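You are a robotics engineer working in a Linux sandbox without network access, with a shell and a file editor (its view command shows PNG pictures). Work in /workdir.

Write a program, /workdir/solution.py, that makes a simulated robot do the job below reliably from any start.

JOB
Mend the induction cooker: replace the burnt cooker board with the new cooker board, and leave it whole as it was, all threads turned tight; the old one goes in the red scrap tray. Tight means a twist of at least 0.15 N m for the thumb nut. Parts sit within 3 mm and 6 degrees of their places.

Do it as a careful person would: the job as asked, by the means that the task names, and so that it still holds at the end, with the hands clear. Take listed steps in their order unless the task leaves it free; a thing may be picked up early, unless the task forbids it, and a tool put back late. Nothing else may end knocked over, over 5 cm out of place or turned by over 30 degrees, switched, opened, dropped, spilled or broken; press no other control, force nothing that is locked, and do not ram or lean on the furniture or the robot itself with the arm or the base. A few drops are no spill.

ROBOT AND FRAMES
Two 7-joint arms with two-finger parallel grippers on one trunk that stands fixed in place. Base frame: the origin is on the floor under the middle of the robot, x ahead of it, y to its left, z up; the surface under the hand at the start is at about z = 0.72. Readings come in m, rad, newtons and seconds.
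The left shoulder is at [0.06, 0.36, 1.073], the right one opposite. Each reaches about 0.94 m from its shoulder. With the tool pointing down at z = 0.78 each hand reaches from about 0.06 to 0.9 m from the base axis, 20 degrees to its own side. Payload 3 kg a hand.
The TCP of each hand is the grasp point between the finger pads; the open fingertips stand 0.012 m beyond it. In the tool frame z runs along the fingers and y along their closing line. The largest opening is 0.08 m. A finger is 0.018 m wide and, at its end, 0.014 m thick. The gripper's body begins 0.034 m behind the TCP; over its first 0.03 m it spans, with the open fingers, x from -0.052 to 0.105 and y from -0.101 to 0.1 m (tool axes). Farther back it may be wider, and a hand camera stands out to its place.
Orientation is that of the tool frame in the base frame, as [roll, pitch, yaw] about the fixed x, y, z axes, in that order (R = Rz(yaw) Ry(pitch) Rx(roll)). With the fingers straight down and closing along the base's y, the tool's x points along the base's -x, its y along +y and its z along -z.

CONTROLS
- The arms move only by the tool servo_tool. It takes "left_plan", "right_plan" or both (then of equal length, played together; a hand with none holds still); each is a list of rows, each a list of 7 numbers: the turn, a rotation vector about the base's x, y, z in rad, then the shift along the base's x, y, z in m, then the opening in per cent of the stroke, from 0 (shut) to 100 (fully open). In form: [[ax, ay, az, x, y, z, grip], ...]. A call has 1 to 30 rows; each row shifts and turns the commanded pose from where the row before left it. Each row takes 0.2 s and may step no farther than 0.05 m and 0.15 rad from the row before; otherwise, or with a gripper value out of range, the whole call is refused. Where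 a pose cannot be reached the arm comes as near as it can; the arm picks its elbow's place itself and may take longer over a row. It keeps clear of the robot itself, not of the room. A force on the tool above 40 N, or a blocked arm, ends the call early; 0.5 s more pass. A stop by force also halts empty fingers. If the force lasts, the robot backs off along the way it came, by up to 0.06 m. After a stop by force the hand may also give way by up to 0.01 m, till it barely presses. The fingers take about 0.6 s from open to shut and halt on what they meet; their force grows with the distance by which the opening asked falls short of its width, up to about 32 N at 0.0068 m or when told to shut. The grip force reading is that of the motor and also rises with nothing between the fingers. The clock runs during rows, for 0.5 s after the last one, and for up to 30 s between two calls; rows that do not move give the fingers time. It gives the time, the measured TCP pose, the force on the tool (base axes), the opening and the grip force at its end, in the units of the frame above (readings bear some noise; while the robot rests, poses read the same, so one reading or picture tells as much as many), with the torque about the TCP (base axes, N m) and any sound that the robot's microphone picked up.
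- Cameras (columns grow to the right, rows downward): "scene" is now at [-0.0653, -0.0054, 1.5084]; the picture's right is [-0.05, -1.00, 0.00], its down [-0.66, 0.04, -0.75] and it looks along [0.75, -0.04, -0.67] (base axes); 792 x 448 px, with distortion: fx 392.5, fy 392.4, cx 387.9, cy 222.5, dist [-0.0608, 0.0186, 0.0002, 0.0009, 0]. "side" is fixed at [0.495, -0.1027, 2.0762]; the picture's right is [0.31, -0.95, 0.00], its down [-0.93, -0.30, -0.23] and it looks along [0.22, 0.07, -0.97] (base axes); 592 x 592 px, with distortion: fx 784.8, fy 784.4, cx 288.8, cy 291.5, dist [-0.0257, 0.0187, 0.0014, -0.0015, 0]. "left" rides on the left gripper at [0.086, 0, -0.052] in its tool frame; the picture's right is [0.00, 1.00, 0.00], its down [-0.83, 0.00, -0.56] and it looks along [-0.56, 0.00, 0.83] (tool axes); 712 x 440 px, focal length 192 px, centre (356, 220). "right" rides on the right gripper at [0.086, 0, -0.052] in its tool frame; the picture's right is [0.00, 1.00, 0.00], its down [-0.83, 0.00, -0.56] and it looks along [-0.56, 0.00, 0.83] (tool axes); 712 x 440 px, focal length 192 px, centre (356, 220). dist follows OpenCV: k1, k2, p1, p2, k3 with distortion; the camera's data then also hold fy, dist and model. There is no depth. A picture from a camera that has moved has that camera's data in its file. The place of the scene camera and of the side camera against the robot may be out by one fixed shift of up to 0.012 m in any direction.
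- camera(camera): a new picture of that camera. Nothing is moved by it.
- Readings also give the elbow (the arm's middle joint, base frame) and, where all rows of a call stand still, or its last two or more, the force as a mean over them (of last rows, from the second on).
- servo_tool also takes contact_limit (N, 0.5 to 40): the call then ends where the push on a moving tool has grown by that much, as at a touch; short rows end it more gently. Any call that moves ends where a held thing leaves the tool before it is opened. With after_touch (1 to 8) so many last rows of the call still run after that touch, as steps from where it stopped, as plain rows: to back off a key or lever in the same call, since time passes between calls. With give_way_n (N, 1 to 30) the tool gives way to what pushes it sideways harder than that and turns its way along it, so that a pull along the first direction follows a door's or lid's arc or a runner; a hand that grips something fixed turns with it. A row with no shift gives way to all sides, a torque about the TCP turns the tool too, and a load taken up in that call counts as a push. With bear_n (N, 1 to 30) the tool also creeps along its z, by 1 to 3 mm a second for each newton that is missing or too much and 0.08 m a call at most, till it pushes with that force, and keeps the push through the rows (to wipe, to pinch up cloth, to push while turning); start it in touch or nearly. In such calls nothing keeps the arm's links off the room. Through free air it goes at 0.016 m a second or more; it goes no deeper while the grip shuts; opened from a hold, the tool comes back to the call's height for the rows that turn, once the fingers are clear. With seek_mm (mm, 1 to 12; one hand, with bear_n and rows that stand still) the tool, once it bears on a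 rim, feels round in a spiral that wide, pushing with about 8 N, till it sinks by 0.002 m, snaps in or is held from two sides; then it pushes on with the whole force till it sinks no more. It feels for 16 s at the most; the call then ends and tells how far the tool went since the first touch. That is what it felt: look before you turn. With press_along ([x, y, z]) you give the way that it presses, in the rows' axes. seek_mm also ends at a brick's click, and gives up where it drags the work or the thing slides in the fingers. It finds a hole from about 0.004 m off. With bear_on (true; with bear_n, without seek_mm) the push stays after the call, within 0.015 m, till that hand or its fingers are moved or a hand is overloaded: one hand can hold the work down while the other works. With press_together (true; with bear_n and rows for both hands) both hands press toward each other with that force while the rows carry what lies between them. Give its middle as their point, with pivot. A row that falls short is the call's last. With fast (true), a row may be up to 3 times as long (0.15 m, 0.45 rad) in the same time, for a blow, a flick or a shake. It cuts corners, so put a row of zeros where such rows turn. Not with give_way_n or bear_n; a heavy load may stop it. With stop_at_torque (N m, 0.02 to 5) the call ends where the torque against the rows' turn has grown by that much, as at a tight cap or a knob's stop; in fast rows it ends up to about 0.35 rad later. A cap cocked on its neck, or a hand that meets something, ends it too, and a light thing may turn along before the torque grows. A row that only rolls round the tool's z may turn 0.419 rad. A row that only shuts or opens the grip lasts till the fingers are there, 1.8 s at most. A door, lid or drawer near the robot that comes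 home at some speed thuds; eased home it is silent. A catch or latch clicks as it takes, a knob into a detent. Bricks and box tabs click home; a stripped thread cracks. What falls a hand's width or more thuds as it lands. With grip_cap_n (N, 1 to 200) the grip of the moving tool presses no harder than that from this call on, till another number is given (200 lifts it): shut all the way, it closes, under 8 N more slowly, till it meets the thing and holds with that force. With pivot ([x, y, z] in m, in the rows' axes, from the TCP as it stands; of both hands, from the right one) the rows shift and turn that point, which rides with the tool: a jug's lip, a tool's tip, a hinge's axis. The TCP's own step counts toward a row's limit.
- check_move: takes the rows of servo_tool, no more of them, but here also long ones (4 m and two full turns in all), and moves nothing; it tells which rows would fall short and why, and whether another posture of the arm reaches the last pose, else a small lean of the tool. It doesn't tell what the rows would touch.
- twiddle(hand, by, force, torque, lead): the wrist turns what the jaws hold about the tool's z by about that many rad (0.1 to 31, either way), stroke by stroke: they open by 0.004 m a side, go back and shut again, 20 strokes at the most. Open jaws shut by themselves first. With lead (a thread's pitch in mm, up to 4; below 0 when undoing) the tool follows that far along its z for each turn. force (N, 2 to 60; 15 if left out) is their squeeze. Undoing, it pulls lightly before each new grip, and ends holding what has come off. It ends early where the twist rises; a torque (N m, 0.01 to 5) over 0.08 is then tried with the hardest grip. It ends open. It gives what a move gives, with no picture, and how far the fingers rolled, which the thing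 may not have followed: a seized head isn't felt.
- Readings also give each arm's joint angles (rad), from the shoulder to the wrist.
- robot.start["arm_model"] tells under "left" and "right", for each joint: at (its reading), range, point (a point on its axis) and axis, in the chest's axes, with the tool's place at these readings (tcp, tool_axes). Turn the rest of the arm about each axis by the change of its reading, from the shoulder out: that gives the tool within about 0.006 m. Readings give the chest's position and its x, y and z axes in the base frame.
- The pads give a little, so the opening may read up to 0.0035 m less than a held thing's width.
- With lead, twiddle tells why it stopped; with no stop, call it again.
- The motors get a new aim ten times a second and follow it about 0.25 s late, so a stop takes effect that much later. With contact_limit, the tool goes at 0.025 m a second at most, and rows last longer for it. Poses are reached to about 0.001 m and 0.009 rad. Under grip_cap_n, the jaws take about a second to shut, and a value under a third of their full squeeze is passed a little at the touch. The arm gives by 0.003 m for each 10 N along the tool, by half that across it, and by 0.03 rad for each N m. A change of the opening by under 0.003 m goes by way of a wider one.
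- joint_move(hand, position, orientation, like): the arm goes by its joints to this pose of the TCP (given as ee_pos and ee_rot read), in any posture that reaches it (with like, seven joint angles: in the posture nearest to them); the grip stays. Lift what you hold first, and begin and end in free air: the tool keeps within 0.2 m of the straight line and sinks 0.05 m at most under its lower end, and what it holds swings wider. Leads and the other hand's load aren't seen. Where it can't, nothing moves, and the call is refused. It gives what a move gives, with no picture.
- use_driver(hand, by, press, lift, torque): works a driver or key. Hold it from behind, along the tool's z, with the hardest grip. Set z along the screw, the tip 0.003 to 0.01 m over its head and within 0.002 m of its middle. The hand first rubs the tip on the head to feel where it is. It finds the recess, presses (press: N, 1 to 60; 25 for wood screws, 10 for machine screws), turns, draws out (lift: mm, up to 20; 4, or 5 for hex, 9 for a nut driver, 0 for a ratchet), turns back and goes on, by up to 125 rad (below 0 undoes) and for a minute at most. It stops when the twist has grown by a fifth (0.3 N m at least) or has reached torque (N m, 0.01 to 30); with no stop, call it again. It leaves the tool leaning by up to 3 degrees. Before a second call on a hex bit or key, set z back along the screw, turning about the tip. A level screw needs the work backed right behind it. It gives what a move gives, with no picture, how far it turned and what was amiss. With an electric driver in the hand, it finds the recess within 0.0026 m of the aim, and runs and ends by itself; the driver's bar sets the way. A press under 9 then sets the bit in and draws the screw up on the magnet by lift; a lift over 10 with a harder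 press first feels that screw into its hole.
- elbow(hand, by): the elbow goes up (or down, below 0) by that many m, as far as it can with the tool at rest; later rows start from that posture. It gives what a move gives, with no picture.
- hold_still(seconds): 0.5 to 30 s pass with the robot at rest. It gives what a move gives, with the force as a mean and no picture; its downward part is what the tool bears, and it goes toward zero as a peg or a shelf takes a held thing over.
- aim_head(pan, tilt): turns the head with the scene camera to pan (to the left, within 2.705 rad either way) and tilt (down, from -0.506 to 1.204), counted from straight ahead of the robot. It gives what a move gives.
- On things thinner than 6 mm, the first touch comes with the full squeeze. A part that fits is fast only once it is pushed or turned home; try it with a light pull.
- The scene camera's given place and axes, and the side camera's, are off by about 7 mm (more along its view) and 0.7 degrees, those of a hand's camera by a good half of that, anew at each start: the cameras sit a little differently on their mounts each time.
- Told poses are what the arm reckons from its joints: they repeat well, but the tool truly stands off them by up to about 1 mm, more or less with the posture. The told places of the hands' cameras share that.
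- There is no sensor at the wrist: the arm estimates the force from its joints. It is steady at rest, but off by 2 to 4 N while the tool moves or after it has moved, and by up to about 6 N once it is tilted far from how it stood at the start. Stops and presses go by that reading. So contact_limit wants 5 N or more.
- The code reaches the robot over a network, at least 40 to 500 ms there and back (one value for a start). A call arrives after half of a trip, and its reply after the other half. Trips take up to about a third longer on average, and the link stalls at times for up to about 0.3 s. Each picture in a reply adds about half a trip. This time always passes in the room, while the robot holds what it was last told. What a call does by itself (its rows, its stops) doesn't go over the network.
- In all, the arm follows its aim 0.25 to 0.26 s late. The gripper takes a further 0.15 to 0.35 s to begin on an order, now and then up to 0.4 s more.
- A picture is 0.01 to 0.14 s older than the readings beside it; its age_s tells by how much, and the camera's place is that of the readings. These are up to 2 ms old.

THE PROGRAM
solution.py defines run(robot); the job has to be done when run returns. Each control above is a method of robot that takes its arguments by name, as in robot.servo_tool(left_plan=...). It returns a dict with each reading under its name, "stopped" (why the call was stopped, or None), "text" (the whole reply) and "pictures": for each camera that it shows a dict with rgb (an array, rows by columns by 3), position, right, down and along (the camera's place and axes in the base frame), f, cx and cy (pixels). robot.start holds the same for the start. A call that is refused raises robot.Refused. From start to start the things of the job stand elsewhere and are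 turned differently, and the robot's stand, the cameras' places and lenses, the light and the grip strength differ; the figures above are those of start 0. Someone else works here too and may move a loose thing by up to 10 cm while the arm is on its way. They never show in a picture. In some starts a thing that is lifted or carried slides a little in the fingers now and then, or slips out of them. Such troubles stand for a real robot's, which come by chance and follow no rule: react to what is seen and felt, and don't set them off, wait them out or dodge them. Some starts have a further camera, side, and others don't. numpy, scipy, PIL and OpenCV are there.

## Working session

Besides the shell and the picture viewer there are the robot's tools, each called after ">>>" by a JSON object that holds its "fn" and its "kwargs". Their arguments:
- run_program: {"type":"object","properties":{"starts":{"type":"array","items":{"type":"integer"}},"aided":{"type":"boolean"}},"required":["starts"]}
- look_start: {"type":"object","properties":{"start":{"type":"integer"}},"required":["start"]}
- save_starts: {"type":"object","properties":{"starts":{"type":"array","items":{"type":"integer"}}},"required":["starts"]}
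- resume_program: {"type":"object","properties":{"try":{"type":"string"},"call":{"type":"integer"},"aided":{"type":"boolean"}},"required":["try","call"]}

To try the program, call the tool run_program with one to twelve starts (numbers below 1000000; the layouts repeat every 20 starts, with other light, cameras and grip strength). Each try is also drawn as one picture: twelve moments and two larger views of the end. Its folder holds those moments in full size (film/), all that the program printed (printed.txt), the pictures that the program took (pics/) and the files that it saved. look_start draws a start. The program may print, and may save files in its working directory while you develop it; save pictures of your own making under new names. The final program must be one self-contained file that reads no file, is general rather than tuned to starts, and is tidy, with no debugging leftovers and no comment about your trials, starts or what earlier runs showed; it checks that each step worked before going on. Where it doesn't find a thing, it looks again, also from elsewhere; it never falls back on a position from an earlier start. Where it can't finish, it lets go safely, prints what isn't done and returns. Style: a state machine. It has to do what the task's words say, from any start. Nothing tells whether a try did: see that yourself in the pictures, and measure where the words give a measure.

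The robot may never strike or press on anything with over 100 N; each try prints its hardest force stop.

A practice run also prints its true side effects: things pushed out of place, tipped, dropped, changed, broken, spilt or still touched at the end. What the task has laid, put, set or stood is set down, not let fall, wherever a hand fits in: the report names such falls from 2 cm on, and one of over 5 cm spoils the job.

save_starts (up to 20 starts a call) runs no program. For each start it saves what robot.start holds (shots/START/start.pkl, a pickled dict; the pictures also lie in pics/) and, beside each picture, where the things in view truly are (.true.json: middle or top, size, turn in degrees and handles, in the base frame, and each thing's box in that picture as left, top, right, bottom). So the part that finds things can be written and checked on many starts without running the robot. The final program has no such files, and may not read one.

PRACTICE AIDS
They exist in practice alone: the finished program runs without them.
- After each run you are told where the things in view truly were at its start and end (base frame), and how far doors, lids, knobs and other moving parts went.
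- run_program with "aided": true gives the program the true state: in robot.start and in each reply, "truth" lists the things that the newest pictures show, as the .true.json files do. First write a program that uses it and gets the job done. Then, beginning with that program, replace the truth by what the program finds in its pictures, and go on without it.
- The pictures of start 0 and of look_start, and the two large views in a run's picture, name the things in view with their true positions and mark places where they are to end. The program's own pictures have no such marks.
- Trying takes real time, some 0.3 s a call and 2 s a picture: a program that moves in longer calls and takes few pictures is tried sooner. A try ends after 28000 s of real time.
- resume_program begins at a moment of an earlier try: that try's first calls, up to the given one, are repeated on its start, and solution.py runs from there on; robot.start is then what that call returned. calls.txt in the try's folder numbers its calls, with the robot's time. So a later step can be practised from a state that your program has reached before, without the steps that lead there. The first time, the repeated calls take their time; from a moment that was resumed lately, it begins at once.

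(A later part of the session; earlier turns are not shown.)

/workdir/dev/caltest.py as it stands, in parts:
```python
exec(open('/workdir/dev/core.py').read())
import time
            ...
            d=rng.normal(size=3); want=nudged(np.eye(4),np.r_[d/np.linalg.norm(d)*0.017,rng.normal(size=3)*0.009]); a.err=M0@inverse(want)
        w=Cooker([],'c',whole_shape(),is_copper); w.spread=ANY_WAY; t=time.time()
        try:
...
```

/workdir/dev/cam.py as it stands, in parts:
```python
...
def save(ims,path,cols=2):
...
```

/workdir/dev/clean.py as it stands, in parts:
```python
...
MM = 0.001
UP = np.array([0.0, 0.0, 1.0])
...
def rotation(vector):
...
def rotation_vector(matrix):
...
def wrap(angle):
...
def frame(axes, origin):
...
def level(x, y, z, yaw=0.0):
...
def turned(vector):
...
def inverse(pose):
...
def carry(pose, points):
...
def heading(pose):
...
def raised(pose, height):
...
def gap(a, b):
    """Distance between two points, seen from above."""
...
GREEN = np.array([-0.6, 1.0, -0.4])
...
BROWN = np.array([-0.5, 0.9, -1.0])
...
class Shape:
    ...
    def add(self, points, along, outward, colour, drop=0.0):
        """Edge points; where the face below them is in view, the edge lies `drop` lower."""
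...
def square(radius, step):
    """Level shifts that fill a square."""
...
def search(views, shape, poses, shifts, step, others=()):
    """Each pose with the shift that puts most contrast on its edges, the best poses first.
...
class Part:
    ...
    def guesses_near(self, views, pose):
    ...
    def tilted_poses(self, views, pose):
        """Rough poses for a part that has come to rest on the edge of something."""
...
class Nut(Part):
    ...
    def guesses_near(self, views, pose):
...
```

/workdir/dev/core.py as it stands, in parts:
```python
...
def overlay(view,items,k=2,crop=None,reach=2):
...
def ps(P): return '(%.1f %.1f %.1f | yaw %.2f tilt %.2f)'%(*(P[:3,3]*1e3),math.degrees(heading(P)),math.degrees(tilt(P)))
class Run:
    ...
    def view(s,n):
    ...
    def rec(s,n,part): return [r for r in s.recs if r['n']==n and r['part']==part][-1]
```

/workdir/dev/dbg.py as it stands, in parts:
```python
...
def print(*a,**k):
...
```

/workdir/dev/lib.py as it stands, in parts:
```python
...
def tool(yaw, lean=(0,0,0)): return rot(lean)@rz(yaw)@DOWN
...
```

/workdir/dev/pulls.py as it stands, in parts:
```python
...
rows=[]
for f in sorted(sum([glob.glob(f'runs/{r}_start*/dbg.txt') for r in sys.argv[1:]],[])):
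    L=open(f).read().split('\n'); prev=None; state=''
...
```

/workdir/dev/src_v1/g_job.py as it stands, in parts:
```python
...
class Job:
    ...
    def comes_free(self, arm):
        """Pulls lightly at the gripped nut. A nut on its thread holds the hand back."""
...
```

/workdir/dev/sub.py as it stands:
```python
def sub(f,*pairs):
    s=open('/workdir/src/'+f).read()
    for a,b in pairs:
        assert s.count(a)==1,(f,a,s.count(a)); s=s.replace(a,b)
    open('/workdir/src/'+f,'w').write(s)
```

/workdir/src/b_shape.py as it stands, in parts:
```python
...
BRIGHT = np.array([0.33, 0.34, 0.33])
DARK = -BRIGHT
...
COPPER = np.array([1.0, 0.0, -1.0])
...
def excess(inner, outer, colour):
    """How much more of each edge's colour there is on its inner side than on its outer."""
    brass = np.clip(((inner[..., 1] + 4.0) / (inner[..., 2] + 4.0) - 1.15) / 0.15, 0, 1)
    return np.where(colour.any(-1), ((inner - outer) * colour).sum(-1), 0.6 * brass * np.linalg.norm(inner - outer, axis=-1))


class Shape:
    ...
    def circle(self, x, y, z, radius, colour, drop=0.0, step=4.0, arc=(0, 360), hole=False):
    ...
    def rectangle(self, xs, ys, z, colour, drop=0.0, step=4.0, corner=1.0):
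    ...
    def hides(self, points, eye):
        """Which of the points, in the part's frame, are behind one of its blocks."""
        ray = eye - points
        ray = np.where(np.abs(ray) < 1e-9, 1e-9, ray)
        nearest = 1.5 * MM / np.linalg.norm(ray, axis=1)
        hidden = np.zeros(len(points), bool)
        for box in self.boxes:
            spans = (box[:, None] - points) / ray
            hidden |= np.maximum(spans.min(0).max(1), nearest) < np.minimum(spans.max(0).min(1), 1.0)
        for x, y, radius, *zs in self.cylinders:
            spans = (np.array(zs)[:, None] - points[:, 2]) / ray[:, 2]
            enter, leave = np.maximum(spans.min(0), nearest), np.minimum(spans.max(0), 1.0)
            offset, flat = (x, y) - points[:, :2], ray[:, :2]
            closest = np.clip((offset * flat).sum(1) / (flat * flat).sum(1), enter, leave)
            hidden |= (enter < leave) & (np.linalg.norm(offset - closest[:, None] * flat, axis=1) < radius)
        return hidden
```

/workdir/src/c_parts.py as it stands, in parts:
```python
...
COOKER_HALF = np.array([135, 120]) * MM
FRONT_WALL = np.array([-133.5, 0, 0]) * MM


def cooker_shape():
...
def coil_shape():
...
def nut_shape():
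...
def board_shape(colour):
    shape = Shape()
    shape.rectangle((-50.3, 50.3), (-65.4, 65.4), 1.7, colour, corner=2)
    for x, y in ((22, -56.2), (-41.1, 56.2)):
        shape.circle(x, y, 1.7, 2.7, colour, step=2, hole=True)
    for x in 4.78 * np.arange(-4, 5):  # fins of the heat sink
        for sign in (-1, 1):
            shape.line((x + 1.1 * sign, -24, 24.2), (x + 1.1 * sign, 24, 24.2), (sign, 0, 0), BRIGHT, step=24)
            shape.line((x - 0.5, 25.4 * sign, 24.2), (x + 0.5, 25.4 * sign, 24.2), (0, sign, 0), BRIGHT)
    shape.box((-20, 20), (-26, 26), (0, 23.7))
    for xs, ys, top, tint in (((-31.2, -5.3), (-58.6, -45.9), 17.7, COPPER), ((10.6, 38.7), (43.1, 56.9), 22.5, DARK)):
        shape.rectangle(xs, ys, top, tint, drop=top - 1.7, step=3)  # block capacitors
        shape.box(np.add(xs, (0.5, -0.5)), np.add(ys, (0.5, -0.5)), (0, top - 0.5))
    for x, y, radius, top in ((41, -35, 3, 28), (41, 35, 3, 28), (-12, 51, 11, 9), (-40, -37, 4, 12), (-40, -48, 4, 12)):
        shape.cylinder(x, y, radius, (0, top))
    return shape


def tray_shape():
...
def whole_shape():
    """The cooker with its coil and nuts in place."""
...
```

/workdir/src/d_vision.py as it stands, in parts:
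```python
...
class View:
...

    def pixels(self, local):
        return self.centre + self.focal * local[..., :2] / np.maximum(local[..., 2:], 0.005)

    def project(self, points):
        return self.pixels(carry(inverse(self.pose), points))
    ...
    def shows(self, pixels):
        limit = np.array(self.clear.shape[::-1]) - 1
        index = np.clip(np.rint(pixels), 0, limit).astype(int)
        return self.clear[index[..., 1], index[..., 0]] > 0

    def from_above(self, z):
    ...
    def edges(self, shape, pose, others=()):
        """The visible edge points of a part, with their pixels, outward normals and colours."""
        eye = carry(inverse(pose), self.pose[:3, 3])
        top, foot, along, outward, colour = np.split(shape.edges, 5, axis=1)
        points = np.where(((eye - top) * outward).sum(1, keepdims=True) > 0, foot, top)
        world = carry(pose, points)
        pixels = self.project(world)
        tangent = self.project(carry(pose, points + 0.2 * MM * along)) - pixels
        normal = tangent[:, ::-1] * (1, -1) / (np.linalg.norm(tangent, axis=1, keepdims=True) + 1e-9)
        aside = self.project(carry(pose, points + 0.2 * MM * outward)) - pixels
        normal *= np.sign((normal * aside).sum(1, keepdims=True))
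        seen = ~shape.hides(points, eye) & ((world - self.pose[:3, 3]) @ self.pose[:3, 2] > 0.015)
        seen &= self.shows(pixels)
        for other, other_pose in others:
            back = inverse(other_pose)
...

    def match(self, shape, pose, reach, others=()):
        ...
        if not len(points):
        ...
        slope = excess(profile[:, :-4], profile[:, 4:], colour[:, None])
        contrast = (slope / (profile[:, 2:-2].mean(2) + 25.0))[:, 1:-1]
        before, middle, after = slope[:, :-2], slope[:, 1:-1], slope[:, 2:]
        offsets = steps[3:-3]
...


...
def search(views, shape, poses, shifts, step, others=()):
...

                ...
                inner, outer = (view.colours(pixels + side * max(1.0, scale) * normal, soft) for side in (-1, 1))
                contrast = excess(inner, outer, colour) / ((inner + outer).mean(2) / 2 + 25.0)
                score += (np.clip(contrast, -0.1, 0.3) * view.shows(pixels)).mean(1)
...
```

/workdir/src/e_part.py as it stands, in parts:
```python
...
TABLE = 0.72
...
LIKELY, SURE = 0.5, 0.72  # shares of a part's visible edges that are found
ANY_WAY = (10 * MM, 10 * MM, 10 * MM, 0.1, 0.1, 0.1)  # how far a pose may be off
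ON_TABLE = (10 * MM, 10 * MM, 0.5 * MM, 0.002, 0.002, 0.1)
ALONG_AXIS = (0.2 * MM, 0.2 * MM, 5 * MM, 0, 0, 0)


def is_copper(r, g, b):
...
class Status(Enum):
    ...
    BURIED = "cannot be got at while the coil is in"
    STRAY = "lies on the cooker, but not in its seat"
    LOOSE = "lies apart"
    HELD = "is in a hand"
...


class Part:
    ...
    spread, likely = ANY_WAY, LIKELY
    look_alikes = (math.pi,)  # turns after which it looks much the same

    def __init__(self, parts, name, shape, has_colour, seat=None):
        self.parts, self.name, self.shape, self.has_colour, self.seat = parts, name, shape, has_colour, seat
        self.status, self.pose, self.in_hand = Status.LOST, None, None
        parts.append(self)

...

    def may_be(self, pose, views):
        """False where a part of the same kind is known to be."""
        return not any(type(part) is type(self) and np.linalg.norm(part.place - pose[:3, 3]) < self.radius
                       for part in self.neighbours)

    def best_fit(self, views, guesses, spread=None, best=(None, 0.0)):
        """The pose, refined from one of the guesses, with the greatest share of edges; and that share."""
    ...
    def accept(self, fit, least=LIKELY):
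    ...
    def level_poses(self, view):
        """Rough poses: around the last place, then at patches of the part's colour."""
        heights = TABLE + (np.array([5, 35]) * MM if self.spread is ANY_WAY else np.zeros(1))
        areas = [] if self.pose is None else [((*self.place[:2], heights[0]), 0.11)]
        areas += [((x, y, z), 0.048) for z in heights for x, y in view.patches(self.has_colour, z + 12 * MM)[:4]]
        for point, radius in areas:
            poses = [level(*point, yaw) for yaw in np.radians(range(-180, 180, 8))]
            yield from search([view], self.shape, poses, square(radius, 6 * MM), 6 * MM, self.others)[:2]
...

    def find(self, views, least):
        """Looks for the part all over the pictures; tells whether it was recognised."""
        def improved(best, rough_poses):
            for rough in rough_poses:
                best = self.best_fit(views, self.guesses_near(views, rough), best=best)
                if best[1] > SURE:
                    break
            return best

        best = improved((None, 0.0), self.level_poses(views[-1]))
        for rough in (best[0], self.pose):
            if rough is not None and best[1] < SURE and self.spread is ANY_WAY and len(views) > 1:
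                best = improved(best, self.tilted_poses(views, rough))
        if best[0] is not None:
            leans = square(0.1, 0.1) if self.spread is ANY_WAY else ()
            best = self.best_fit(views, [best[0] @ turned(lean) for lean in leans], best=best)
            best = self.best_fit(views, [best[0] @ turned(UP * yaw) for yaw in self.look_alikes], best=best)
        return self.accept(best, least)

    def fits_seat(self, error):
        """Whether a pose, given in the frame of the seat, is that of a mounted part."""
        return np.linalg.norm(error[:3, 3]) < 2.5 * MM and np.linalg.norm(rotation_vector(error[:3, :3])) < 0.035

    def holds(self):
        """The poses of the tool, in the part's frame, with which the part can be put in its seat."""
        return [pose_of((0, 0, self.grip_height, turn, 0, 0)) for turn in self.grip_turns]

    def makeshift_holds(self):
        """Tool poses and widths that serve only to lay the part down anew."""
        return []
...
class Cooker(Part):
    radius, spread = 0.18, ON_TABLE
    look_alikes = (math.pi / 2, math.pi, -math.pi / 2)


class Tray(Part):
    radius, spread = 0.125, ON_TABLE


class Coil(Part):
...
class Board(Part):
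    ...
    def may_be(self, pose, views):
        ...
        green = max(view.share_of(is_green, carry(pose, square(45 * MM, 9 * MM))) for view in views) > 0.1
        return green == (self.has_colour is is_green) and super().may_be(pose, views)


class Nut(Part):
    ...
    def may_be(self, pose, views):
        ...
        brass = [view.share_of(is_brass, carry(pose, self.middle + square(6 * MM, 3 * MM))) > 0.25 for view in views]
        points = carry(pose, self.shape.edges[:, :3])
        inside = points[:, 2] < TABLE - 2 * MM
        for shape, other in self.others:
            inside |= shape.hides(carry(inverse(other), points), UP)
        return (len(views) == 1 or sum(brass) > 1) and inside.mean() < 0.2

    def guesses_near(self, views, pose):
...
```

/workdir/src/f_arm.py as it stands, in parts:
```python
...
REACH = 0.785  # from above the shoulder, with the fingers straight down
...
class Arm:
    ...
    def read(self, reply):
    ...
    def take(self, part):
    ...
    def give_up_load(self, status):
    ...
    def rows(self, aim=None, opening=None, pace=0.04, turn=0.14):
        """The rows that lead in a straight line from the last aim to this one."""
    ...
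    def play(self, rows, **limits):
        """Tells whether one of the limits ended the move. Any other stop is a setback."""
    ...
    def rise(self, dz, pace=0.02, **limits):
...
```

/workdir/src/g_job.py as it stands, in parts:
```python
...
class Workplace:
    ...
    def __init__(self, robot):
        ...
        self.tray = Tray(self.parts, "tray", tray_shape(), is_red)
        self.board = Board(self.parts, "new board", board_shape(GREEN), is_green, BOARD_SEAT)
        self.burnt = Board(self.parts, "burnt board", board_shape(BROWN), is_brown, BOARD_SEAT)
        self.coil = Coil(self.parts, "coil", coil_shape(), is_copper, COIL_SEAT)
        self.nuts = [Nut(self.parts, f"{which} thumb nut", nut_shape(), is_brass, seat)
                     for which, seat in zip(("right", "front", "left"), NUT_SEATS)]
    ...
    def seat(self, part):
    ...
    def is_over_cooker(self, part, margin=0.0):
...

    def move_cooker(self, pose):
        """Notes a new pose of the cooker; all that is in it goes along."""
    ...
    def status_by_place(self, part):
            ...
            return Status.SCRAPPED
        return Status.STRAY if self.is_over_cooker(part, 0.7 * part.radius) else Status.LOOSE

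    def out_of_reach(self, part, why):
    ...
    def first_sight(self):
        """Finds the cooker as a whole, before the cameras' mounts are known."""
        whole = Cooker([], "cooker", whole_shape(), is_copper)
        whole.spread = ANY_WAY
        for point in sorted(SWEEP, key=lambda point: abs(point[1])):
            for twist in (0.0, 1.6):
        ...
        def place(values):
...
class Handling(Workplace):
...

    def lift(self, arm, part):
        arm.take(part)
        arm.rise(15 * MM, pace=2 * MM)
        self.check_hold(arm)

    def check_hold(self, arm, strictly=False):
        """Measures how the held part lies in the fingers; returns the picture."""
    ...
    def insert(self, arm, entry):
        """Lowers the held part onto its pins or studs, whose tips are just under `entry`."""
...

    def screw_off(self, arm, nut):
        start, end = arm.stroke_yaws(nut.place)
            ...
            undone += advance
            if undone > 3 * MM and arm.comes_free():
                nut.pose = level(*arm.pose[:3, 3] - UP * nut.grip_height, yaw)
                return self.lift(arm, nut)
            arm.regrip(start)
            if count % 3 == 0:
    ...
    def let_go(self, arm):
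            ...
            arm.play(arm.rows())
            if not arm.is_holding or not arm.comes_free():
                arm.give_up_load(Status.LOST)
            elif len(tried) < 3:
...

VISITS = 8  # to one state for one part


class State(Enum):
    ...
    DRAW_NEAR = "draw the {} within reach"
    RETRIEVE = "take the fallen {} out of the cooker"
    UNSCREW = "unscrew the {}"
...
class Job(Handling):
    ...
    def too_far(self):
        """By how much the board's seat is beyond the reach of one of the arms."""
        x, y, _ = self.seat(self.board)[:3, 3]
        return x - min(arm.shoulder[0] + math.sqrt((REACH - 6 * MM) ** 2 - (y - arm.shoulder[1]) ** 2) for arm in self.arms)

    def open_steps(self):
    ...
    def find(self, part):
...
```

```bash
cd /workdir && cat > /tmp/e.py <<'E'
import sys; sys.path.insert(0,'dev')
from sub import sub
sub('e_part.py',
('''ALONG_AXIS = (0.2 * MM, 0.2 * MM, 5 * MM, 0, 0, 0)
''','''ALONG_AXIS = (0.2 * MM, 0.2 * MM, 5 * MM, 0, 0, 0)
NEAR = 0.22  # from the hand; farther off, things are easily mistaken
'''),
('''    STRAY = "lies on the cooker, but not in its seat"
''','''    STRAY = "lies where it is in the way"
'''),
('''    look_alikes = (math.pi,)  # turns after which it looks much the same
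''','''    heights = (5 * MM, 35 * MM)  # above the table, at which it is looked for
    look_alikes = (math.pi,)  # turns after which it looks much the same
'''),
('''        self.status, self.pose, self.in_hand = Status.LOST, None, None
''','''        self.status, self.pose, self.in_hand, self.hunch = Status.LOST, None, None, None
'''),
('''    def may_be(self, pose, views):
        """False where a part of the same kind is known to be."""
        return not any(type(part) is type(self) and np.linalg.norm(part.place - pose[:3, 3]) < self.radius
                       for part in self.neighbours)
''','''    def is_in_range(self, point, view):
        """Only a first, rough sight of a part may be from afar."""
        return self.pose is None or gap(point, view.tool[:3, 3]) < NEAR + self.radius / 4

    def may_be(self, pose, views):
        """False out of range, and where a part of the same kind is known to be."""
        return self.is_in_range(pose[:3, 3], views[-1]) and not any(
            type(part) is type(self) and np.linalg.norm(part.place - pose[:3, 3]) < self.radius for part in self.neighbours)
'''),
('''        heights = TABLE + (np.array([5, 35]) * MM if self.spread is ANY_WAY else np.zeros(1))
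        areas = [] if self.pose is None else [((*self.place[:2], heights[0]), 0.11)]
        areas += [((x, y, z), 0.048) for z in heights for x, y in view.patches(self.has_colour, z + 12 * MM)[:4]]
        for point, radius in areas:
''','''        areas = [] if self.pose is None else [((*self.place[:2], TABLE + self.heights[0]), 0.11)]
        for z in np.add(TABLE, self.heights):
            patches = [patch for patch in view.patches(self.has_colour, z + 12 * MM) if self.is_in_range(patch, view)]
            areas += [((*patch, z), 0.048) for patch in patches[:4]]
        for point, radius in areas:
'''),
('''        best = improved((None, 0.0), self.level_poses(views[-1]))
        for rough in (best[0], self.pose):
''','''        earlier = self.best_fit(views, [self.hunch] * (len(views) > 1 and self.hunch is not None))
        best = improved(earlier, self.level_poses(views[-1]))
        for rough in (best[0], self.pose):
'''),
('''        return self.accept(best, least)

    def fits_seat''','''        self.hunch = best[0]
        return self.accept(best, least)

    def fits_seat'''),
('''    radius, spread = 0.18, ON_TABLE
    look_alikes = (math.pi / 2, math.pi, -math.pi / 2)


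class Tray(Part):
    radius, spread = 0.125, ON_TABLE
''','''    radius, spread, heights = 0.18, ON_TABLE, (0.0,)
    look_alikes = (math.pi / 2, math.pi, -math.pi / 2)


class WholeCooker(Cooker):
    """As it appears to a camera whose mount is not yet known."""

    spread, heights = ANY_WAY, (-7 * MM, 7 * MM)


class Tray(Part):
    radius, spread, heights = 0.125, ON_TABLE, (0.0,)
'''))
sub('g_job.py',
('''        whole = Cooker([], "cooker", whole_shape(), is_copper)
        whole.spread = ANY_WAY
''','''        whole = WholeCooker([], "cooker", whole_shape(), is_copper)
'''),
('''    def move_cooker(self, pose):''','''    def is_over_tray(self, part):
        points = carry(inverse(self.tray.pose) @ part.pose, part.shape.tops)
        return np.all(np.abs(points[:, :2]) < TRAY_ROOM, axis=1).any()

    def move_cooker(self, pose):'''),
('''        return Status.STRAY if self.is_over_cooker(part, 0.7 * part.radius) else Status.LOOSE
''','''        return Status.STRAY if self.is_over_cooker(part, 0.7 * part.radius) or self.is_over_tray(part) else Status.LOOSE
'''),
('''    def lift(self, arm, part):
        arm.take(part)
        arm.rise(15 * MM, pace=2 * MM)
        self.check_hold(arm)
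''','''    def lift(self, arm, part):
        arm.take(part)
        arm.rise(15 * MM, pace=2 * MM)
        return self.check_hold(arm)
'''),
('''    def screw_off(self, arm, nut):''','''    def lifts_off(self, arm, nut):
        """Lifts the gripped nut if it is off its thread: it gives, and the cooker is seen to stay behind."""
        aim, cooker = arm.aim, self.cooker.pose
        if not arm.comes_free():
            return False
        nut.pose = level(*arm.pose[:3, 3] - UP * nut.grip_height, aim[3])
        if self.cooker.best_fit([self.lift(arm, nut)], [cooker])[1] > LIKELY:
            return True
        arm.play(arm.rows(aim, pace=MM))
        arm.give_up_load(Status.MOUNTED)
        return False

    def screw_off(self, arm, nut):'''),
('''            if undone > 3 * MM and arm.comes_free():
                nut.pose = level(*arm.pose[:3, 3] - UP * nut.grip_height, yaw)
                return self.lift(arm, nut)
''','''            if undone > 4.4 * MM and self.lifts_off(arm, nut):
                return
'''),
('''            if not arm.is_holding or not arm.comes_free():
''','''            if not arm.is_holding or self.status_by_place(arm.load) is Status.MOUNTED:
'''),
('''VISITS = 8  # to one state for one part
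''','''VISITS = 8  # to one state for one part
MOST_DRAWN = 0.13  # with which the cooker still stands safely on the table
'''),
('''"take the fallen {} out of the cooker"''','''"lay the fallen {} aside"'''),
('''        """By how much the board's seat is beyond the reach of one of the arms."""
        x, y, _ = self.seat(self.board)[:3, 3]
        return x - min(arm.shoulder[0] + math.sqrt((REACH - 6 * MM) ** 2 - (y - arm.shoulder[1]) ** 2) for arm in self.arms)
''','''        """How far the cooker has to come, and may, for both arms to reach the board's seat."""
        x, y, _ = self.seat(self.board)[:3, 3]
        limits = [arm.shoulder[0] + math.sqrt(max(0.0, (REACH - 6 * MM) ** 2 - (y - arm.shoulder[1]) ** 2)) for arm in self.arms]
        return min(x - min(limits), MOST_DRAWN - self.drawn)
'''))
sub('c_parts.py',('''FRONT_WALL = np.array([-133.5, 0, 0]) * MM
''','''FRONT_WALL = np.array([-133.5, 0, 0]) * MM
TRAY_ROOM = np.array([68, 82]) * MM  # to either side of its middle, for the board
'''))
E
python /tmp/e.py; sed -i "s/w=Cooker(\[\],'c',whole_shape(),is_copper); w.spread=ANY_WAY/w=WholeCooker([],'c',whole_shape(),is_copper)/" dev/caltest.py
cat > dev/findtest.py <<'E'
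"""findtest.py k n RUN... : replays the searches for big parts whose true place was near the hand."""
exec(open('/workdir/dev/core.py').read())
import re,time
def mk(rec):
    parts=[]; P={'cooker':Cooker(parts,'cooker',cooker_shape(),is_copper),'tray':Tray(parts,'tray',tray_shape(),is_red),'coil':Coil(parts,'coil',coil_shape(),is_copper),'burnt board':Board(parts,'burnt board',board_shape(BROWN),is_brown),'new board':Board(parts,'new board',board_shape(GREEN),is_green)}
    for n in ('right','front','left'): P[n+' thumb nut']=Nut(parts,n+' thumb nut',nut_shape(),is_brass)
    for n,p in rec['others']: P[n].pose=p; P[n].status=Status.LOOSE
    P[rec['part']].pose=rec['guess']; return P[rec['part']]
k,N=int(sys.argv[1]),int(sys.argv[2]); i=0
for name in sys.argv[3:]:
    R=Run(name); T={}
    for l in open(R.d+'/dbg.txt'):
        m=re.search(r'#(\d+) +see (coil|burnt board|new board) .*true\((\S+) (\S+) (\S+) y(\S+) t(\S+)\)',l)
        if m: T[int(m[1]),m[2]]=[int(x) for x in m.groups()[2:]]
    groups={}
    for r in R.recs:
        if r['part'] in('coil','burnt board','new board') and len(r['ns'])>1: groups[r['ns'][0]]=r
    for n0,r in groups.items():
        t=T.get((r['n'],r['part']))
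        if not t or r['guess'] is None: continue
        vs=[R.view(n) for n in r['ns']]; d=gap(vs[0].tool[:3,3],np.array(t[:2])/1e3)
        i+=1
        if i%N!=k: continue
        p=mk(r); t0=time.time()
        for j in range(len(vs)):
            box=[]; acc=p.accept; p.accept=lambda f,l:(box.append(f),acc(f,l))[1]
            ok=p.find(vs[:j+1],LIKELY if j else SURE); del p.accept
            if ok: break
        f=box[0]; good=f[0] is not None and gap(f[0][:3,3]*1e3,t)<9 and abs(wrap(heading(f[0])-math.radians(t[3])))<0.1
        print('OK   ' if ok and good else 'WRONG' if ok else 'miss ' if d<0.2 else 'far  ',name,r['ns'][:j+1],r['part'],'d%.2f'%d,f[0] is not None and ps(f[0]),'%.2f'%f[1],t,'%.0fs'%(time.time()-t0),flush=True)
E
cd /workdir; rs=$(cd runs; ls -d 021_start*); (timeout 570 python dev/findtest.py 0 2 $rs > /tmp/a.txt 2>&1 & timeout 570 python dev/findtest.py 1 2 $rs > /tmp/b.txt 2>&1; wait); cat /tmp/a.txt /tmp/b.txt | sort -k2,3
```

```text
OK    021_start45 [276, 278] burnt board d0.01 (748.5 20.2 743.8 | yaw 1.84 tilt 13.54) 0.73 [749, 17, 727, 2, 14] 32s
OK    021_start52 [259, 261] burnt board d0.00 (802.0 239.7 734.8 | yaw -14.50 tilt 9.26) 0.55 [803, 243, 724, -14, 9] 40s
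OK    021_start52 [279, 281] burnt board d0.02 (801.9 240.6 735.4 | yaw -14.16 tilt 9.07) 0.57 [803, 243, 724, -14, 9] 40s
OK    021_start52 [303, 305] burnt board d0.06 (801.9 240.2 734.8 | yaw -14.28 tilt 9.36) 0.56 [803, 243, 724, -14, 9] 40s
far   021_start43 [289, 291, 293] burnt board d0.40 (594.8 -0.5 726.3 | yaw -1.16 tilt 11.21) 0.24 [687, 472, 720, 28, 21] 68s
far   021_start43 [296, 298] burnt board d0.68 (1046.1 -139.0 724.4 | yaw -4.82 tilt 35.48) 0.37 [687, 472, 720, 28, 21] 21s
far   021_start43 [315, 317] burnt board d0.20 (686.1 343.8 723.5 | yaw 168.57 tilt 33.91) 0.35 [687, 472, 720, 28, 21] 23s
far   021_start43 [319, 321, 323] burnt board d0.38 (576.7 27.2 719.4 | yaw -0.58 tilt 1.39) 0.33 [687, 472, 720, 28, 21] 83s
far   021_start43 [332, 334, 336] burnt board d0.43 (591.8 60.8 751.1 | yaw 179.50 tilt 3.81) 0.27 [687, 472, 720, 28, 21] 69s
far   021_start43 [342, 344, 346] burnt board d0.66 (459.0 -199.8 718.6 | yaw 179.97 tilt 1.26) 0.22 [687, 472, 720, 28, 21] 94s
far   021_start43 [349, 351] burnt board d0.78 (460.4 -145.5 713.0 | yaw 0.24 tilt 4.79) 0.36 [687, 472, 720, 28, 21] 29s
far   021_start43 [360, 362, 364] burnt board d0.43 (612.7 84.4 721.2 | yaw -90.45 tilt 32.48) 0.36 [687, 472, 720, 28, 21] 65s
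far   021_start43 [373, 376] burnt board d0.66 (591.3 -67.1 719.4 | yaw 88.90 tilt 9.79) 0.33 [687, 472, 720, 28, 21] 37s
far   021_start43 [389, 392, 394] burnt board d0.46 (616.1 87.7 716.3 | yaw -90.37 tilt 39.64) 0.35 [687, 472, 720, 28, 21] 65s
far   021_start52 [265, 267, 269] burnt board d0.36 (587.0 1.5 724.8 | yaw 0.41 tilt 27.63) 0.32 [803, 243, 724, -14, 9] 79s
far   021_start52 [272, 274] burnt board d0.43 (1032.0 -161.3 727.3 | yaw 73.72 tilt 38.66) 0.23 [803, 243, 724, -14, 9] 20s
far   021_start52 [287, 289, 291] burnt board d0.36 (587.0 2.2 725.0 | yaw 0.42 tilt 27.48) 0.31 [803, 243, 724, -14, 9] 73s
miss  021_start43 [282, 285] burnt board d0.04 (653.2 344.4 717.7 | yaw -74.89 tilt 7.30) 0.42 [687, 472, 720, 28, 21] 27s
miss  021_start43 [303, 305, 307] burnt board d0.16 (677.8 357.6 718.8 | yaw 175.02 tilt 16.49) 0.31 [687, 472, 720, 28, 21] 55s
miss  021_start43 [309, 311, 313] burnt board d0.19 (576.9 64.2 719.2 | yaw 179.71 tilt 0.50) 0.36 [687, 472, 720, 28, 21] 58s
miss  021_start43 [327, 330] burnt board d0.05 (659.6 312.6 732.6 | yaw -92.81 tilt 11.49) 0.37 [687, 472, 720, 28, 21] 31s
miss  021_start43 [354, 356] burnt board d0.09 (634.5 356.4 720.5 | yaw -137.14 tilt 30.94) 0.31 [687, 472, 720, 28, 21] 24s
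miss  021_start43 [381, 383] burnt board d0.10 (680.3 342.7 717.5 | yaw 179.36 tilt 10.72) 0.32 [687, 472, 720, 28, 21] 20s
```

```bash
cd /workdir && sed -n '1,/return P\[rec/p' dev/findtest.py > dev/fcore.py && cat > /tmp/t.py <<'E'
exec(open('dev/fcore.py').read())
import cProfile,pstats
R=Run('021_start43'); r=R.rec(285,'burnt board'); vs=[R.view(n) for n in r['ns']]; p=mk(r); print(ps(p.pose))
bf=p.best_fit
def b(views,g,*a,**k):
    f=bf(views,g); print('  ',f[0] is not None and ps(f[0]),'%.2f'%f[1]); return bf(views,g,*a,**k)
pr=cProfile.Profile(); pr.enable(); p.find(vs[:1],SURE); p.find(vs,LIKELY); pr.disable()
pstats.Stats(pr).sort_stats('tottime').print_stats(10)
p.best_fit=b; p.find(vs[:1],SURE); print('two'); p.find(vs,LIKELY)
Image.fromarray(np.hstack([np.uint8(v.rgb) for v in vs])).save('pics/t.png')
E
OMP_NUM_THREADS=1 python /tmp/t.py | cut -c1-130 | grep -v '^$'
```

```text
(705.9 431.4 783.9 | yaw 27.54 tilt 0.00)
         3538342 function calls in 25.506 seconds
   Ordered by: internal time
   List reduced from 164 to 10 due to restriction <10>
   ncalls  tottime  percall  cumtime  percall filename:lineno(function)
   561631    9.666    0.000    9.666    0.000 {method 'reduce' of 'numpy.ufunc' objects}
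    13892    2.851    0.000    2.851    0.000 <string>:32(pixels)
    18960    2.441    0.000    6.816    0.000 <string>:78(hides)
       34    1.833    0.054   22.645    0.666 <string>:160(search)
    58342    1.744    0.000    1.754    0.000 <string>:54(carry)
     4164    1.693    0.000    1.693    0.000 {remap}
     2370    0.951    0.000    5.160    0.002 <string>:14(excess)
     4048    0.667    0.000    1.636    0.000 <string>:43(shows)
   False 0.00
   (690.6 464.9 727.7 | yaw 33.73 tilt 0.98) 0.26
   (721.0 470.9 729.1 | yaw 67.03 tilt 2.34) 0.18
   (725.1 447.4 722.1 | yaw 110.88 tilt 3.70) 0.17
   (723.9 430.1 718.8 | yaw 138.41 tilt 8.06) 0.23
   (694.4 453.8 747.0 | yaw 45.67 tilt 2.29) 0.27
   (681.4 455.2 745.7 | yaw 26.87 tilt 2.79) 0.22
   (696.8 456.7 745.9 | yaw 46.40 tilt 3.89) 0.29
   (696.9 457.1 745.4 | yaw -133.34 tilt 3.74) 0.27
two
   (696.9 457.5 745.0 | yaw 45.34 tilt 4.36) 0.18
   (691.9 465.3 724.7 | yaw 30.35 tilt 2.09) 0.27
   (636.5 359.3 723.2 | yaw -128.85 tilt 1.26) 0.26
   (653.0 339.9 719.7 | yaw -78.12 tilt 0.51) 0.32
   (653.5 344.3 718.5 | yaw -73.36 tilt 2.11) 0.38
   (692.0 465.2 725.0 | yaw 30.35 tilt 2.18) 0.27
   (686.3 473.1 732.6 | yaw -149.48 tilt 3.47) 0.26
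   (655.3 377.8 754.8 | yaw -139.97 tilt 1.83) 0.15
   (655.5 380.4 750.0 | yaw 45.19 tilt 1.93) 0.16
   (684.5 471.7 749.3 | yaw 1.87 tilt 3.27) 0.15
   (679.5 472.2 761.4 | yaw -8.13 tilt 1.00) 0.13
   (687.9 335.0 775.8 | yaw -71.79 tilt 30.02) 0.14
   (665.1 354.3 725.6 | yaw -67.44 tilt 8.52) 0.25
   (661.3 363.7 727.2 | yaw -75.51 tilt 11.48) 0.23
   (653.0 351.0 713.1 | yaw -75.29 tilt 14.19) 0.35
   (682.6 457.2 732.1 | yaw 23.57 tilt 33.42) 0.19
   (693.1 462.2 736.1 | yaw 30.61 tilt 13.81) 0.23
   (694.0 465.1 726.7 | yaw 30.00 tilt 21.81) 0.23
   (693.6 465.3 726.8 | yaw 30.31 tilt 19.60) 0.22
   (653.2 344.4 717.7 | yaw -74.89 tilt 7.30) 0.42
   (654.7 339.5 716.6 | yaw 103.15 tilt 5.56) 0.30
```

View /workdir/pics/t.png

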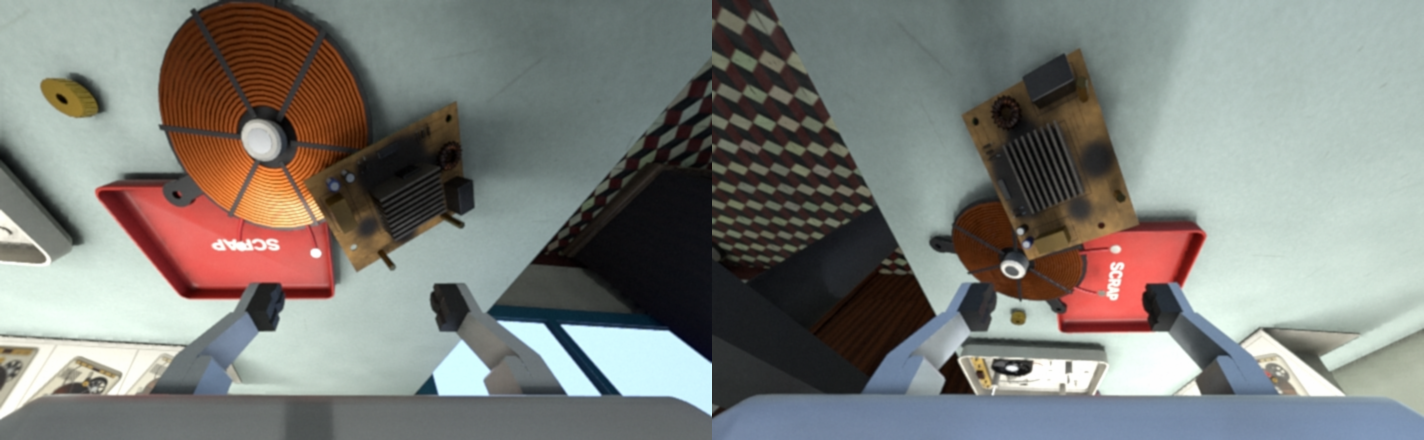

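```bash
cd /workdir && cat > /tmp/t.py <<'E'
exec(open('dev/fcore.py').read())
R=Run('021_start43'); r=R.rec(285,'burnt board'); vs=[R.view(n) for n in r['ns']]; p=mk(r)
for g in (p.pose,level(.6919,.4653,.72,.53)):
  for q in p.tilted_poses(vs,g):
    f=p.best_fit(vs,[q]); f2=p.best_fit(vs,p.guesses_near(vs,q)); print(ps(q),rotation_vector(q[:3,:3]@rotation(UP*-heading(q))).round(2),'->',ps(f[0]),'%.2f'%f[1],'| near',ps(f2[0]),'%.2f'%f2[1])
best=(None,0)
for ang in np.radians(range(0,360,20)):
  for z in (.736,.742,.748):
    q=frame(rotation((.366*math.cos(ang),.366*math.sin(ang),0)),(.687,.472,z))@level(0,0,0,.49)
    best=p.best_fit(vs,search(vs,p.shape,[q],square(10*MM,2*MM),2*MM),best=best)
print(ps(best[0]),best[1],rotation_vector(best[0][:3,:3]@rotation(UP*-heading(best[0]))).round(2))
Image.fromarray(np.hstack([overlay(v,[(p.shape,best[0])],2,(150,0,520,300)) for v in vs])).save('pics/t.png')
E
OMP_NUM_THREADS=1 python /tmp/t.py | cut -c1-200
```

```text
(681.9 455.4 733.0 | yaw 27.54 tilt 30.99) [ 0.3  -0.45  0.  ] -> (680.4 455.8 733.3 | yaw 24.57 tilt 28.89) 0.19 | near (682.6 457.2 732.1 | yaw 23.57 tilt 33.42) 0.19
(681.9 455.4 741.0 | yaw 27.54 tilt 19.22) [ 0.15 -0.3   0.  ] -> (683.4 454.9 740.0 | yaw 27.59 tilt 18.49) 0.15 | near (693.1 462.2 736.1 | yaw 30.61 tilt 13.81) 0.23
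(681.9 455.4 733.0 | yaw 27.54 tilt 24.31) [ 0.3 -0.3  0. ] -> (682.2 455.9 733.8 | yaw 28.70 tilt 24.21) 0.13 | near (694.0 465.1 726.7 | yaw 30.00 tilt 21.81) 0.23
(681.9 455.4 733.0 | yaw 20.67 tilt 19.22) [ 0.15 -0.3   0.  ] -> (681.3 453.9 733.6 | yaw 20.99 tilt 17.75) 0.17 | near (693.6 465.3 726.8 | yaw 30.31 tilt 19.60) 0.22
(687.9 465.3 741.0 | yaw 30.37 tilt 24.31) [-0.3 -0.3 -0. ] -> (686.3 465.6 742.9 | yaw 28.16 tilt 22.04) 0.38 | near (689.5 466.4 739.1 | yaw 29.18 tilt 21.39) 0.40
(691.9 465.3 741.0 | yaw 30.37 tilt 12.15) [-0.15 -0.15  0.  ] -> (688.8 467.2 743.0 | yaw 28.27 tilt 20.82) 0.60 | near (689.8 466.3 738.9 | yaw 29.50 tilt 20.73) 0.41
(691.9 465.3 741.0 | yaw 30.37 tilt 19.22) [-0.3  -0.15 -0.  ] -> (688.8 467.2 743.0 | yaw 28.27 tilt 20.85) 0.60 | near (688.8 467.2 743.0 | yaw 28.27 tilt 20.85) 0.60
(687.9 465.3 741.0 | yaw 30.37 tilt 19.22) [-0.15 -0.3  -0.  ] -> (686.2 465.7 742.9 | yaw 27.54 tilt 21.18) 0.39 | near (690.5 465.1 735.5 | yaw 31.06 tilt 20.99) 0.31
(688.8 467.2 743.0 | yaw 28.27 tilt 20.87) 0.5985214468053593 [-0.32 -0.17  0.  ]
```

View /workdir/pics/t.png

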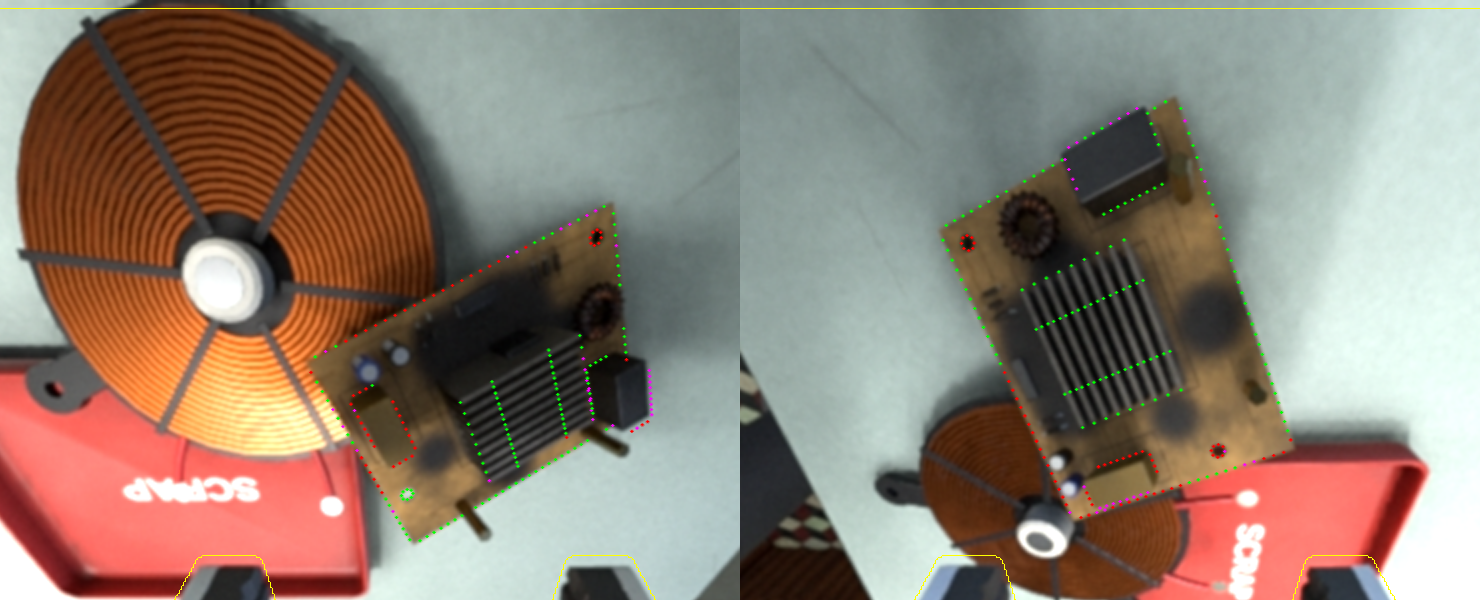

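```bash
cd /workdir && cat > /tmp/e.py <<'E'
import sys; sys.path.insert(0,'dev')
from sub import sub
src=open('src/e_part.py').read()
old=src[src.index('    def find(self, views, least):\n        """Looks for the part all over'):src.index('    def fits_seat(self, error):\n        """Whether')]
sub('e_part.py',
(old,'''    def find(self, views, least):
        """Looks for the part all over the pictures; tells whether it was recognised."""
        may_lean = self.spread is ANY_WAY
        fits = [self.best_fit(views, [self.hunch] * (len(views) > 1 and self.hunch is not None))]

        def try_out(rough_poses):
            for rough in rough_poses:
                fits.append(self.best_fit(views, [rough] + self.guesses_near(views, rough)))
                fits.sort(key=lambda fit: -fit[1])
                if fits[0][1] > SURE:
                    break

        try_out(self.level_poses(views[-1]))
        tried = []
        while may_lean and len(views) > 1 and len(tried) < 3 and fits[0][1] < SURE - 0.1 * len(tried):
            fresh = [pose for pose in [fit[0] for fit in fits] + [self.pose]
                     if pose is not None and all(gap(pose[:3, 3], place) > 12 * MM for place in tried)]
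            if not fresh:
                break
            tried.append(fresh[0][:3, 3])
            try_out(self.tilted_poses(views, fresh[0]))
        best = fits[0]
        if best[0] is not None:
            best = self.best_fit(views, [best[0] @ turned(lean) for lean in square(0.1, 0.1) if may_lean], best=best)
            best = self.best_fit(views, [best[0] @ turned(UP * yaw) for yaw in self.look_alikes], best=best)
        self.hunch = best[0]
        return self.accept(best, least)

'''),
('''    def best_fit(self, views, guesses''','''    def covered(self, pose):
        """The share of the part's edges that would be in the table, or in or under another part."""
        points = carry(pose, self.shape.edges[:, :3])
        inside = points[:, 2] < TABLE - 2 * MM
        for shape, other in self.others:
            inside |= shape.hides(carry(inverse(other), points), UP)
        return inside.mean()

    def best_fit(self, views, guesses'''),
('''        points = carry(pose, self.shape.edges[:, :3])
        inside = points[:, 2] < TABLE - 2 * MM
        for shape, other in self.others:
            inside |= shape.hides(carry(inverse(other), points), UP)
        return (len(views) == 1 or sum(brass) > 1) and inside.mean() < 0.2
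''','''        return (len(views) == 1 or sum(brass) > 1) and self.covered(pose) < 0.2
'''),
('''        return green == (self.has_colour is is_green) and super().may_be(pose, views)
''','''        return green == (self.has_colour is is_green) and super().may_be(pose, views) and self.covered(raised(pose, 10 * MM)) < 0.4
'''))
sub('b_shape.py',
('''    brass = np.clip(((inner[..., 1] + 4.0) / (inner[..., 2] + 4.0) - 1.15) / 0.15, 0, 1)
    return np.where(colour.any(-1), ((inner - outer) * colour).sum(-1), 0.6 * brass * np.linalg.norm(inner - outer, axis=-1))
''','''    step = inner - outer
    amount = np.einsum("...i,...i", step, np.float32(colour))
    if colour.any(-1).all():
        return amount
    brass = np.clip(((inner[..., 1] + 4.0) / (inner[..., 2] + 4.0) - 1.15) / 0.15, 0, 1)
    return np.where(colour.any(-1), amount, 0.6 * brass * np.sqrt(np.einsum("...i,...i", step, step)))
'''),
('''        ray = eye - points
        ray = np.where(np.abs(ray) < 1e-9, 1e-9, ray)
        nearest = 1.5 * MM / np.linalg.norm(ray, axis=1)
        hidden = np.zeros(len(points), bool)
        for box in self.boxes:
            spans = (box[:, None] - points) / ray
            hidden |= np.maximum(spans.min(0).max(1), nearest) < np.minimum(spans.max(0).min(1), 1.0)
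        for x, y, radius, *zs in self.cylinders:
            spans = (np.array(zs)[:, None] - points[:, 2]) / ray[:, 2]
            enter, leave = np.maximum(spans.min(0), nearest), np.minimum(spans.max(0), 1.0)
            offset, flat = (x, y) - points[:, :2], ray[:, :2]
            closest = np.clip((offset * flat).sum(1) / (flat * flat).sum(1), enter, leave)
            hidden |= (enter < leave) & (np.linalg.norm(offset - closest[:, None] * flat, axis=1) < radius)
        return hidden
''','''        start = np.ascontiguousarray(points.T)
        ray = eye[:, None] - start
        ray = np.where(np.abs(ray) < 1e-9, 1e-9, ray)
        nearest = 1.5 * MM / np.linalg.norm(ray, axis=0)
        spans = (np.reshape(self.boxes, (-1, 2, 3, 1)) - start) / ray
        by_box = np.maximum(spans.min(1).max(1), nearest) < np.minimum(spans.max(1).min(1), 1.0)
        x, y, radius, *zs = np.reshape(self.cylinders, (-1, 5)).T[..., None]
        spans = (np.array(zs) - start[2]) / ray[2]
        enter, leave = np.maximum(spans.min(0), nearest), np.minimum(spans.max(0), 1.0)
        x, y = x - start[0], y - start[1]
        closest = np.clip((x * ray[0] + y * ray[1]) / (ray[0] ** 2 + ray[1] ** 2), enter, leave)
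        by_cylinder = (enter < leave) & (np.hypot(x - closest * ray[0], y - closest * ray[1]) < radius)
        return by_box.any(0) | by_cylinder.any(0)
'''))
sub('d_vision.py',
('''((inner + outer).mean(2) / 2 + 25.0)''','''((inner + outer) @ np.float32(BRIGHT / 2) + 25.0)'''),
('''(profile[:, 2:-2].mean(2) + 25.0)''','''(profile[:, 2:-2] @ BRIGHT + 25.0)'''),
('''        limit = np.array(self.clear.shape[::-1]) - 1
        index = np.clip(np.rint(pixels), 0, limit).astype(int)
        return self.clear[index[..., 1], index[..., 0]] > 0
''','''        return cv2.remap(self.clear, np.float32(pixels), None, cv2.INTER_NEAREST) > 0
'''),
('''        seen &= self.shows(pixels)
''','''        seen &= self.shows(pixels[None])[0]
'''),
('''    def pixels(self, local):
        return self.centre + self.focal * local[..., :2] / np.maximum(local[..., 2:], 0.005)
''','''    def pixels(self, local):
        depth = np.maximum(local[..., 2], 0.005)
        return np.stack([self.centre[i] + self.focal[i] * local[..., i] / depth for i in (0, 1)], axis=-1)
'''))
sub('c_parts.py',
('''    for x, y in ((22, -56.2), (-41.1, 56.2)):
        shape.circle(x, y, 1.7, 2.7, colour, step=2, hole=True)
''','''    shape.rectangle((10.6, 38.7), (43.1, 56.9), 22.5, DARK, drop=20.8, step=3)  # black capacitor
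    if colour is GREEN:  # the holes and the yellow capacitor do not stand out on brown
        shape.rectangle((-31.2, -5.3), (-58.6, -45.9), 17.7, COPPER, drop=16, step=3)
        for x, y in ((22, -56.2), (-41.1, 56.2)):
            shape.circle(x, y, 1.7, 2.7, colour, step=2, hole=True)
'''),
('''    for xs, ys, top, tint in (((-31.2, -5.3), (-58.6, -45.9), 17.7, COPPER), ((10.6, 38.7), (43.1, 56.9), 22.5, DARK)):
        shape.rectangle(xs, ys, top, tint, drop=top - 1.7, step=3)  # block capacitors
        shape.box(np.add(xs, (0.5, -0.5)), np.add(ys, (0.5, -0.5)), (0, top - 0.5))
''','''    shape.box((-30.7, -5.8), (-58.1, -46.4), (0, 17.2))
    shape.box((11.1, 38.2), (43.6, 56.4), (0, 22))
'''))
E
python /tmp/e.py; cat > /tmp/t.py <<'E'
exec(open('dev/fcore.py').read())
import cProfile,pstats
R=Run('021_start43'); r=R.rec(285,'burnt board'); vs=[R.view(n) for n in r['ns']]; p=mk(r); print(ps(p.pose))
pr=cProfile.Profile(); pr.enable(); p.find(vs[:1],SURE); print(p.find(vs,LIKELY),ps(p.pose),p.best_fit(vs,[p.pose])[1]); pr.disable()
pstats.Stats(pr).sort_stats('tottime').print_stats(10)
E
OMP_NUM_THREADS=1 python /tmp/t.py | cut -c1-130 | grep -v '^$'
```

```text
(705.9 431.4 783.9 | yaw 27.54 tilt 0.00)
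True (688.8 467.2 743.0 | yaw 28.27 tilt 20.90) 0.7018180720499051
         2408167 function calls in 10.888 seconds
   Ordered by: internal time
   List reduced from 187 to 10 due to restriction <10>
   ncalls  tottime  percall  cumtime  percall filename:lineno(function)
     8784    1.806    0.000    1.806    0.000 {remap}
       34    1.682    0.049    9.064    0.267 <string>:159(search)
    66618    1.569    0.000    1.581    0.000 <string>:54(carry)
    21730    1.124    0.000    1.948    0.000 <string>:82(hides)
    16620    0.744    0.000    1.054    0.000 <string>:32(pixels)
     2634    0.677    0.000    0.677    0.000 {built-in method numpy._core._multiarray_umath.c_einsum}
   217890    0.418    0.000    0.418    0.000 {method 'reduce' of 'numpy.ufunc' objects}
     2634    0.274    0.000    2.918    0.001 <string>:69(edges)
     5022    0.243    0.000    1.905    0.000 <string>:172(<genexpr>)
```

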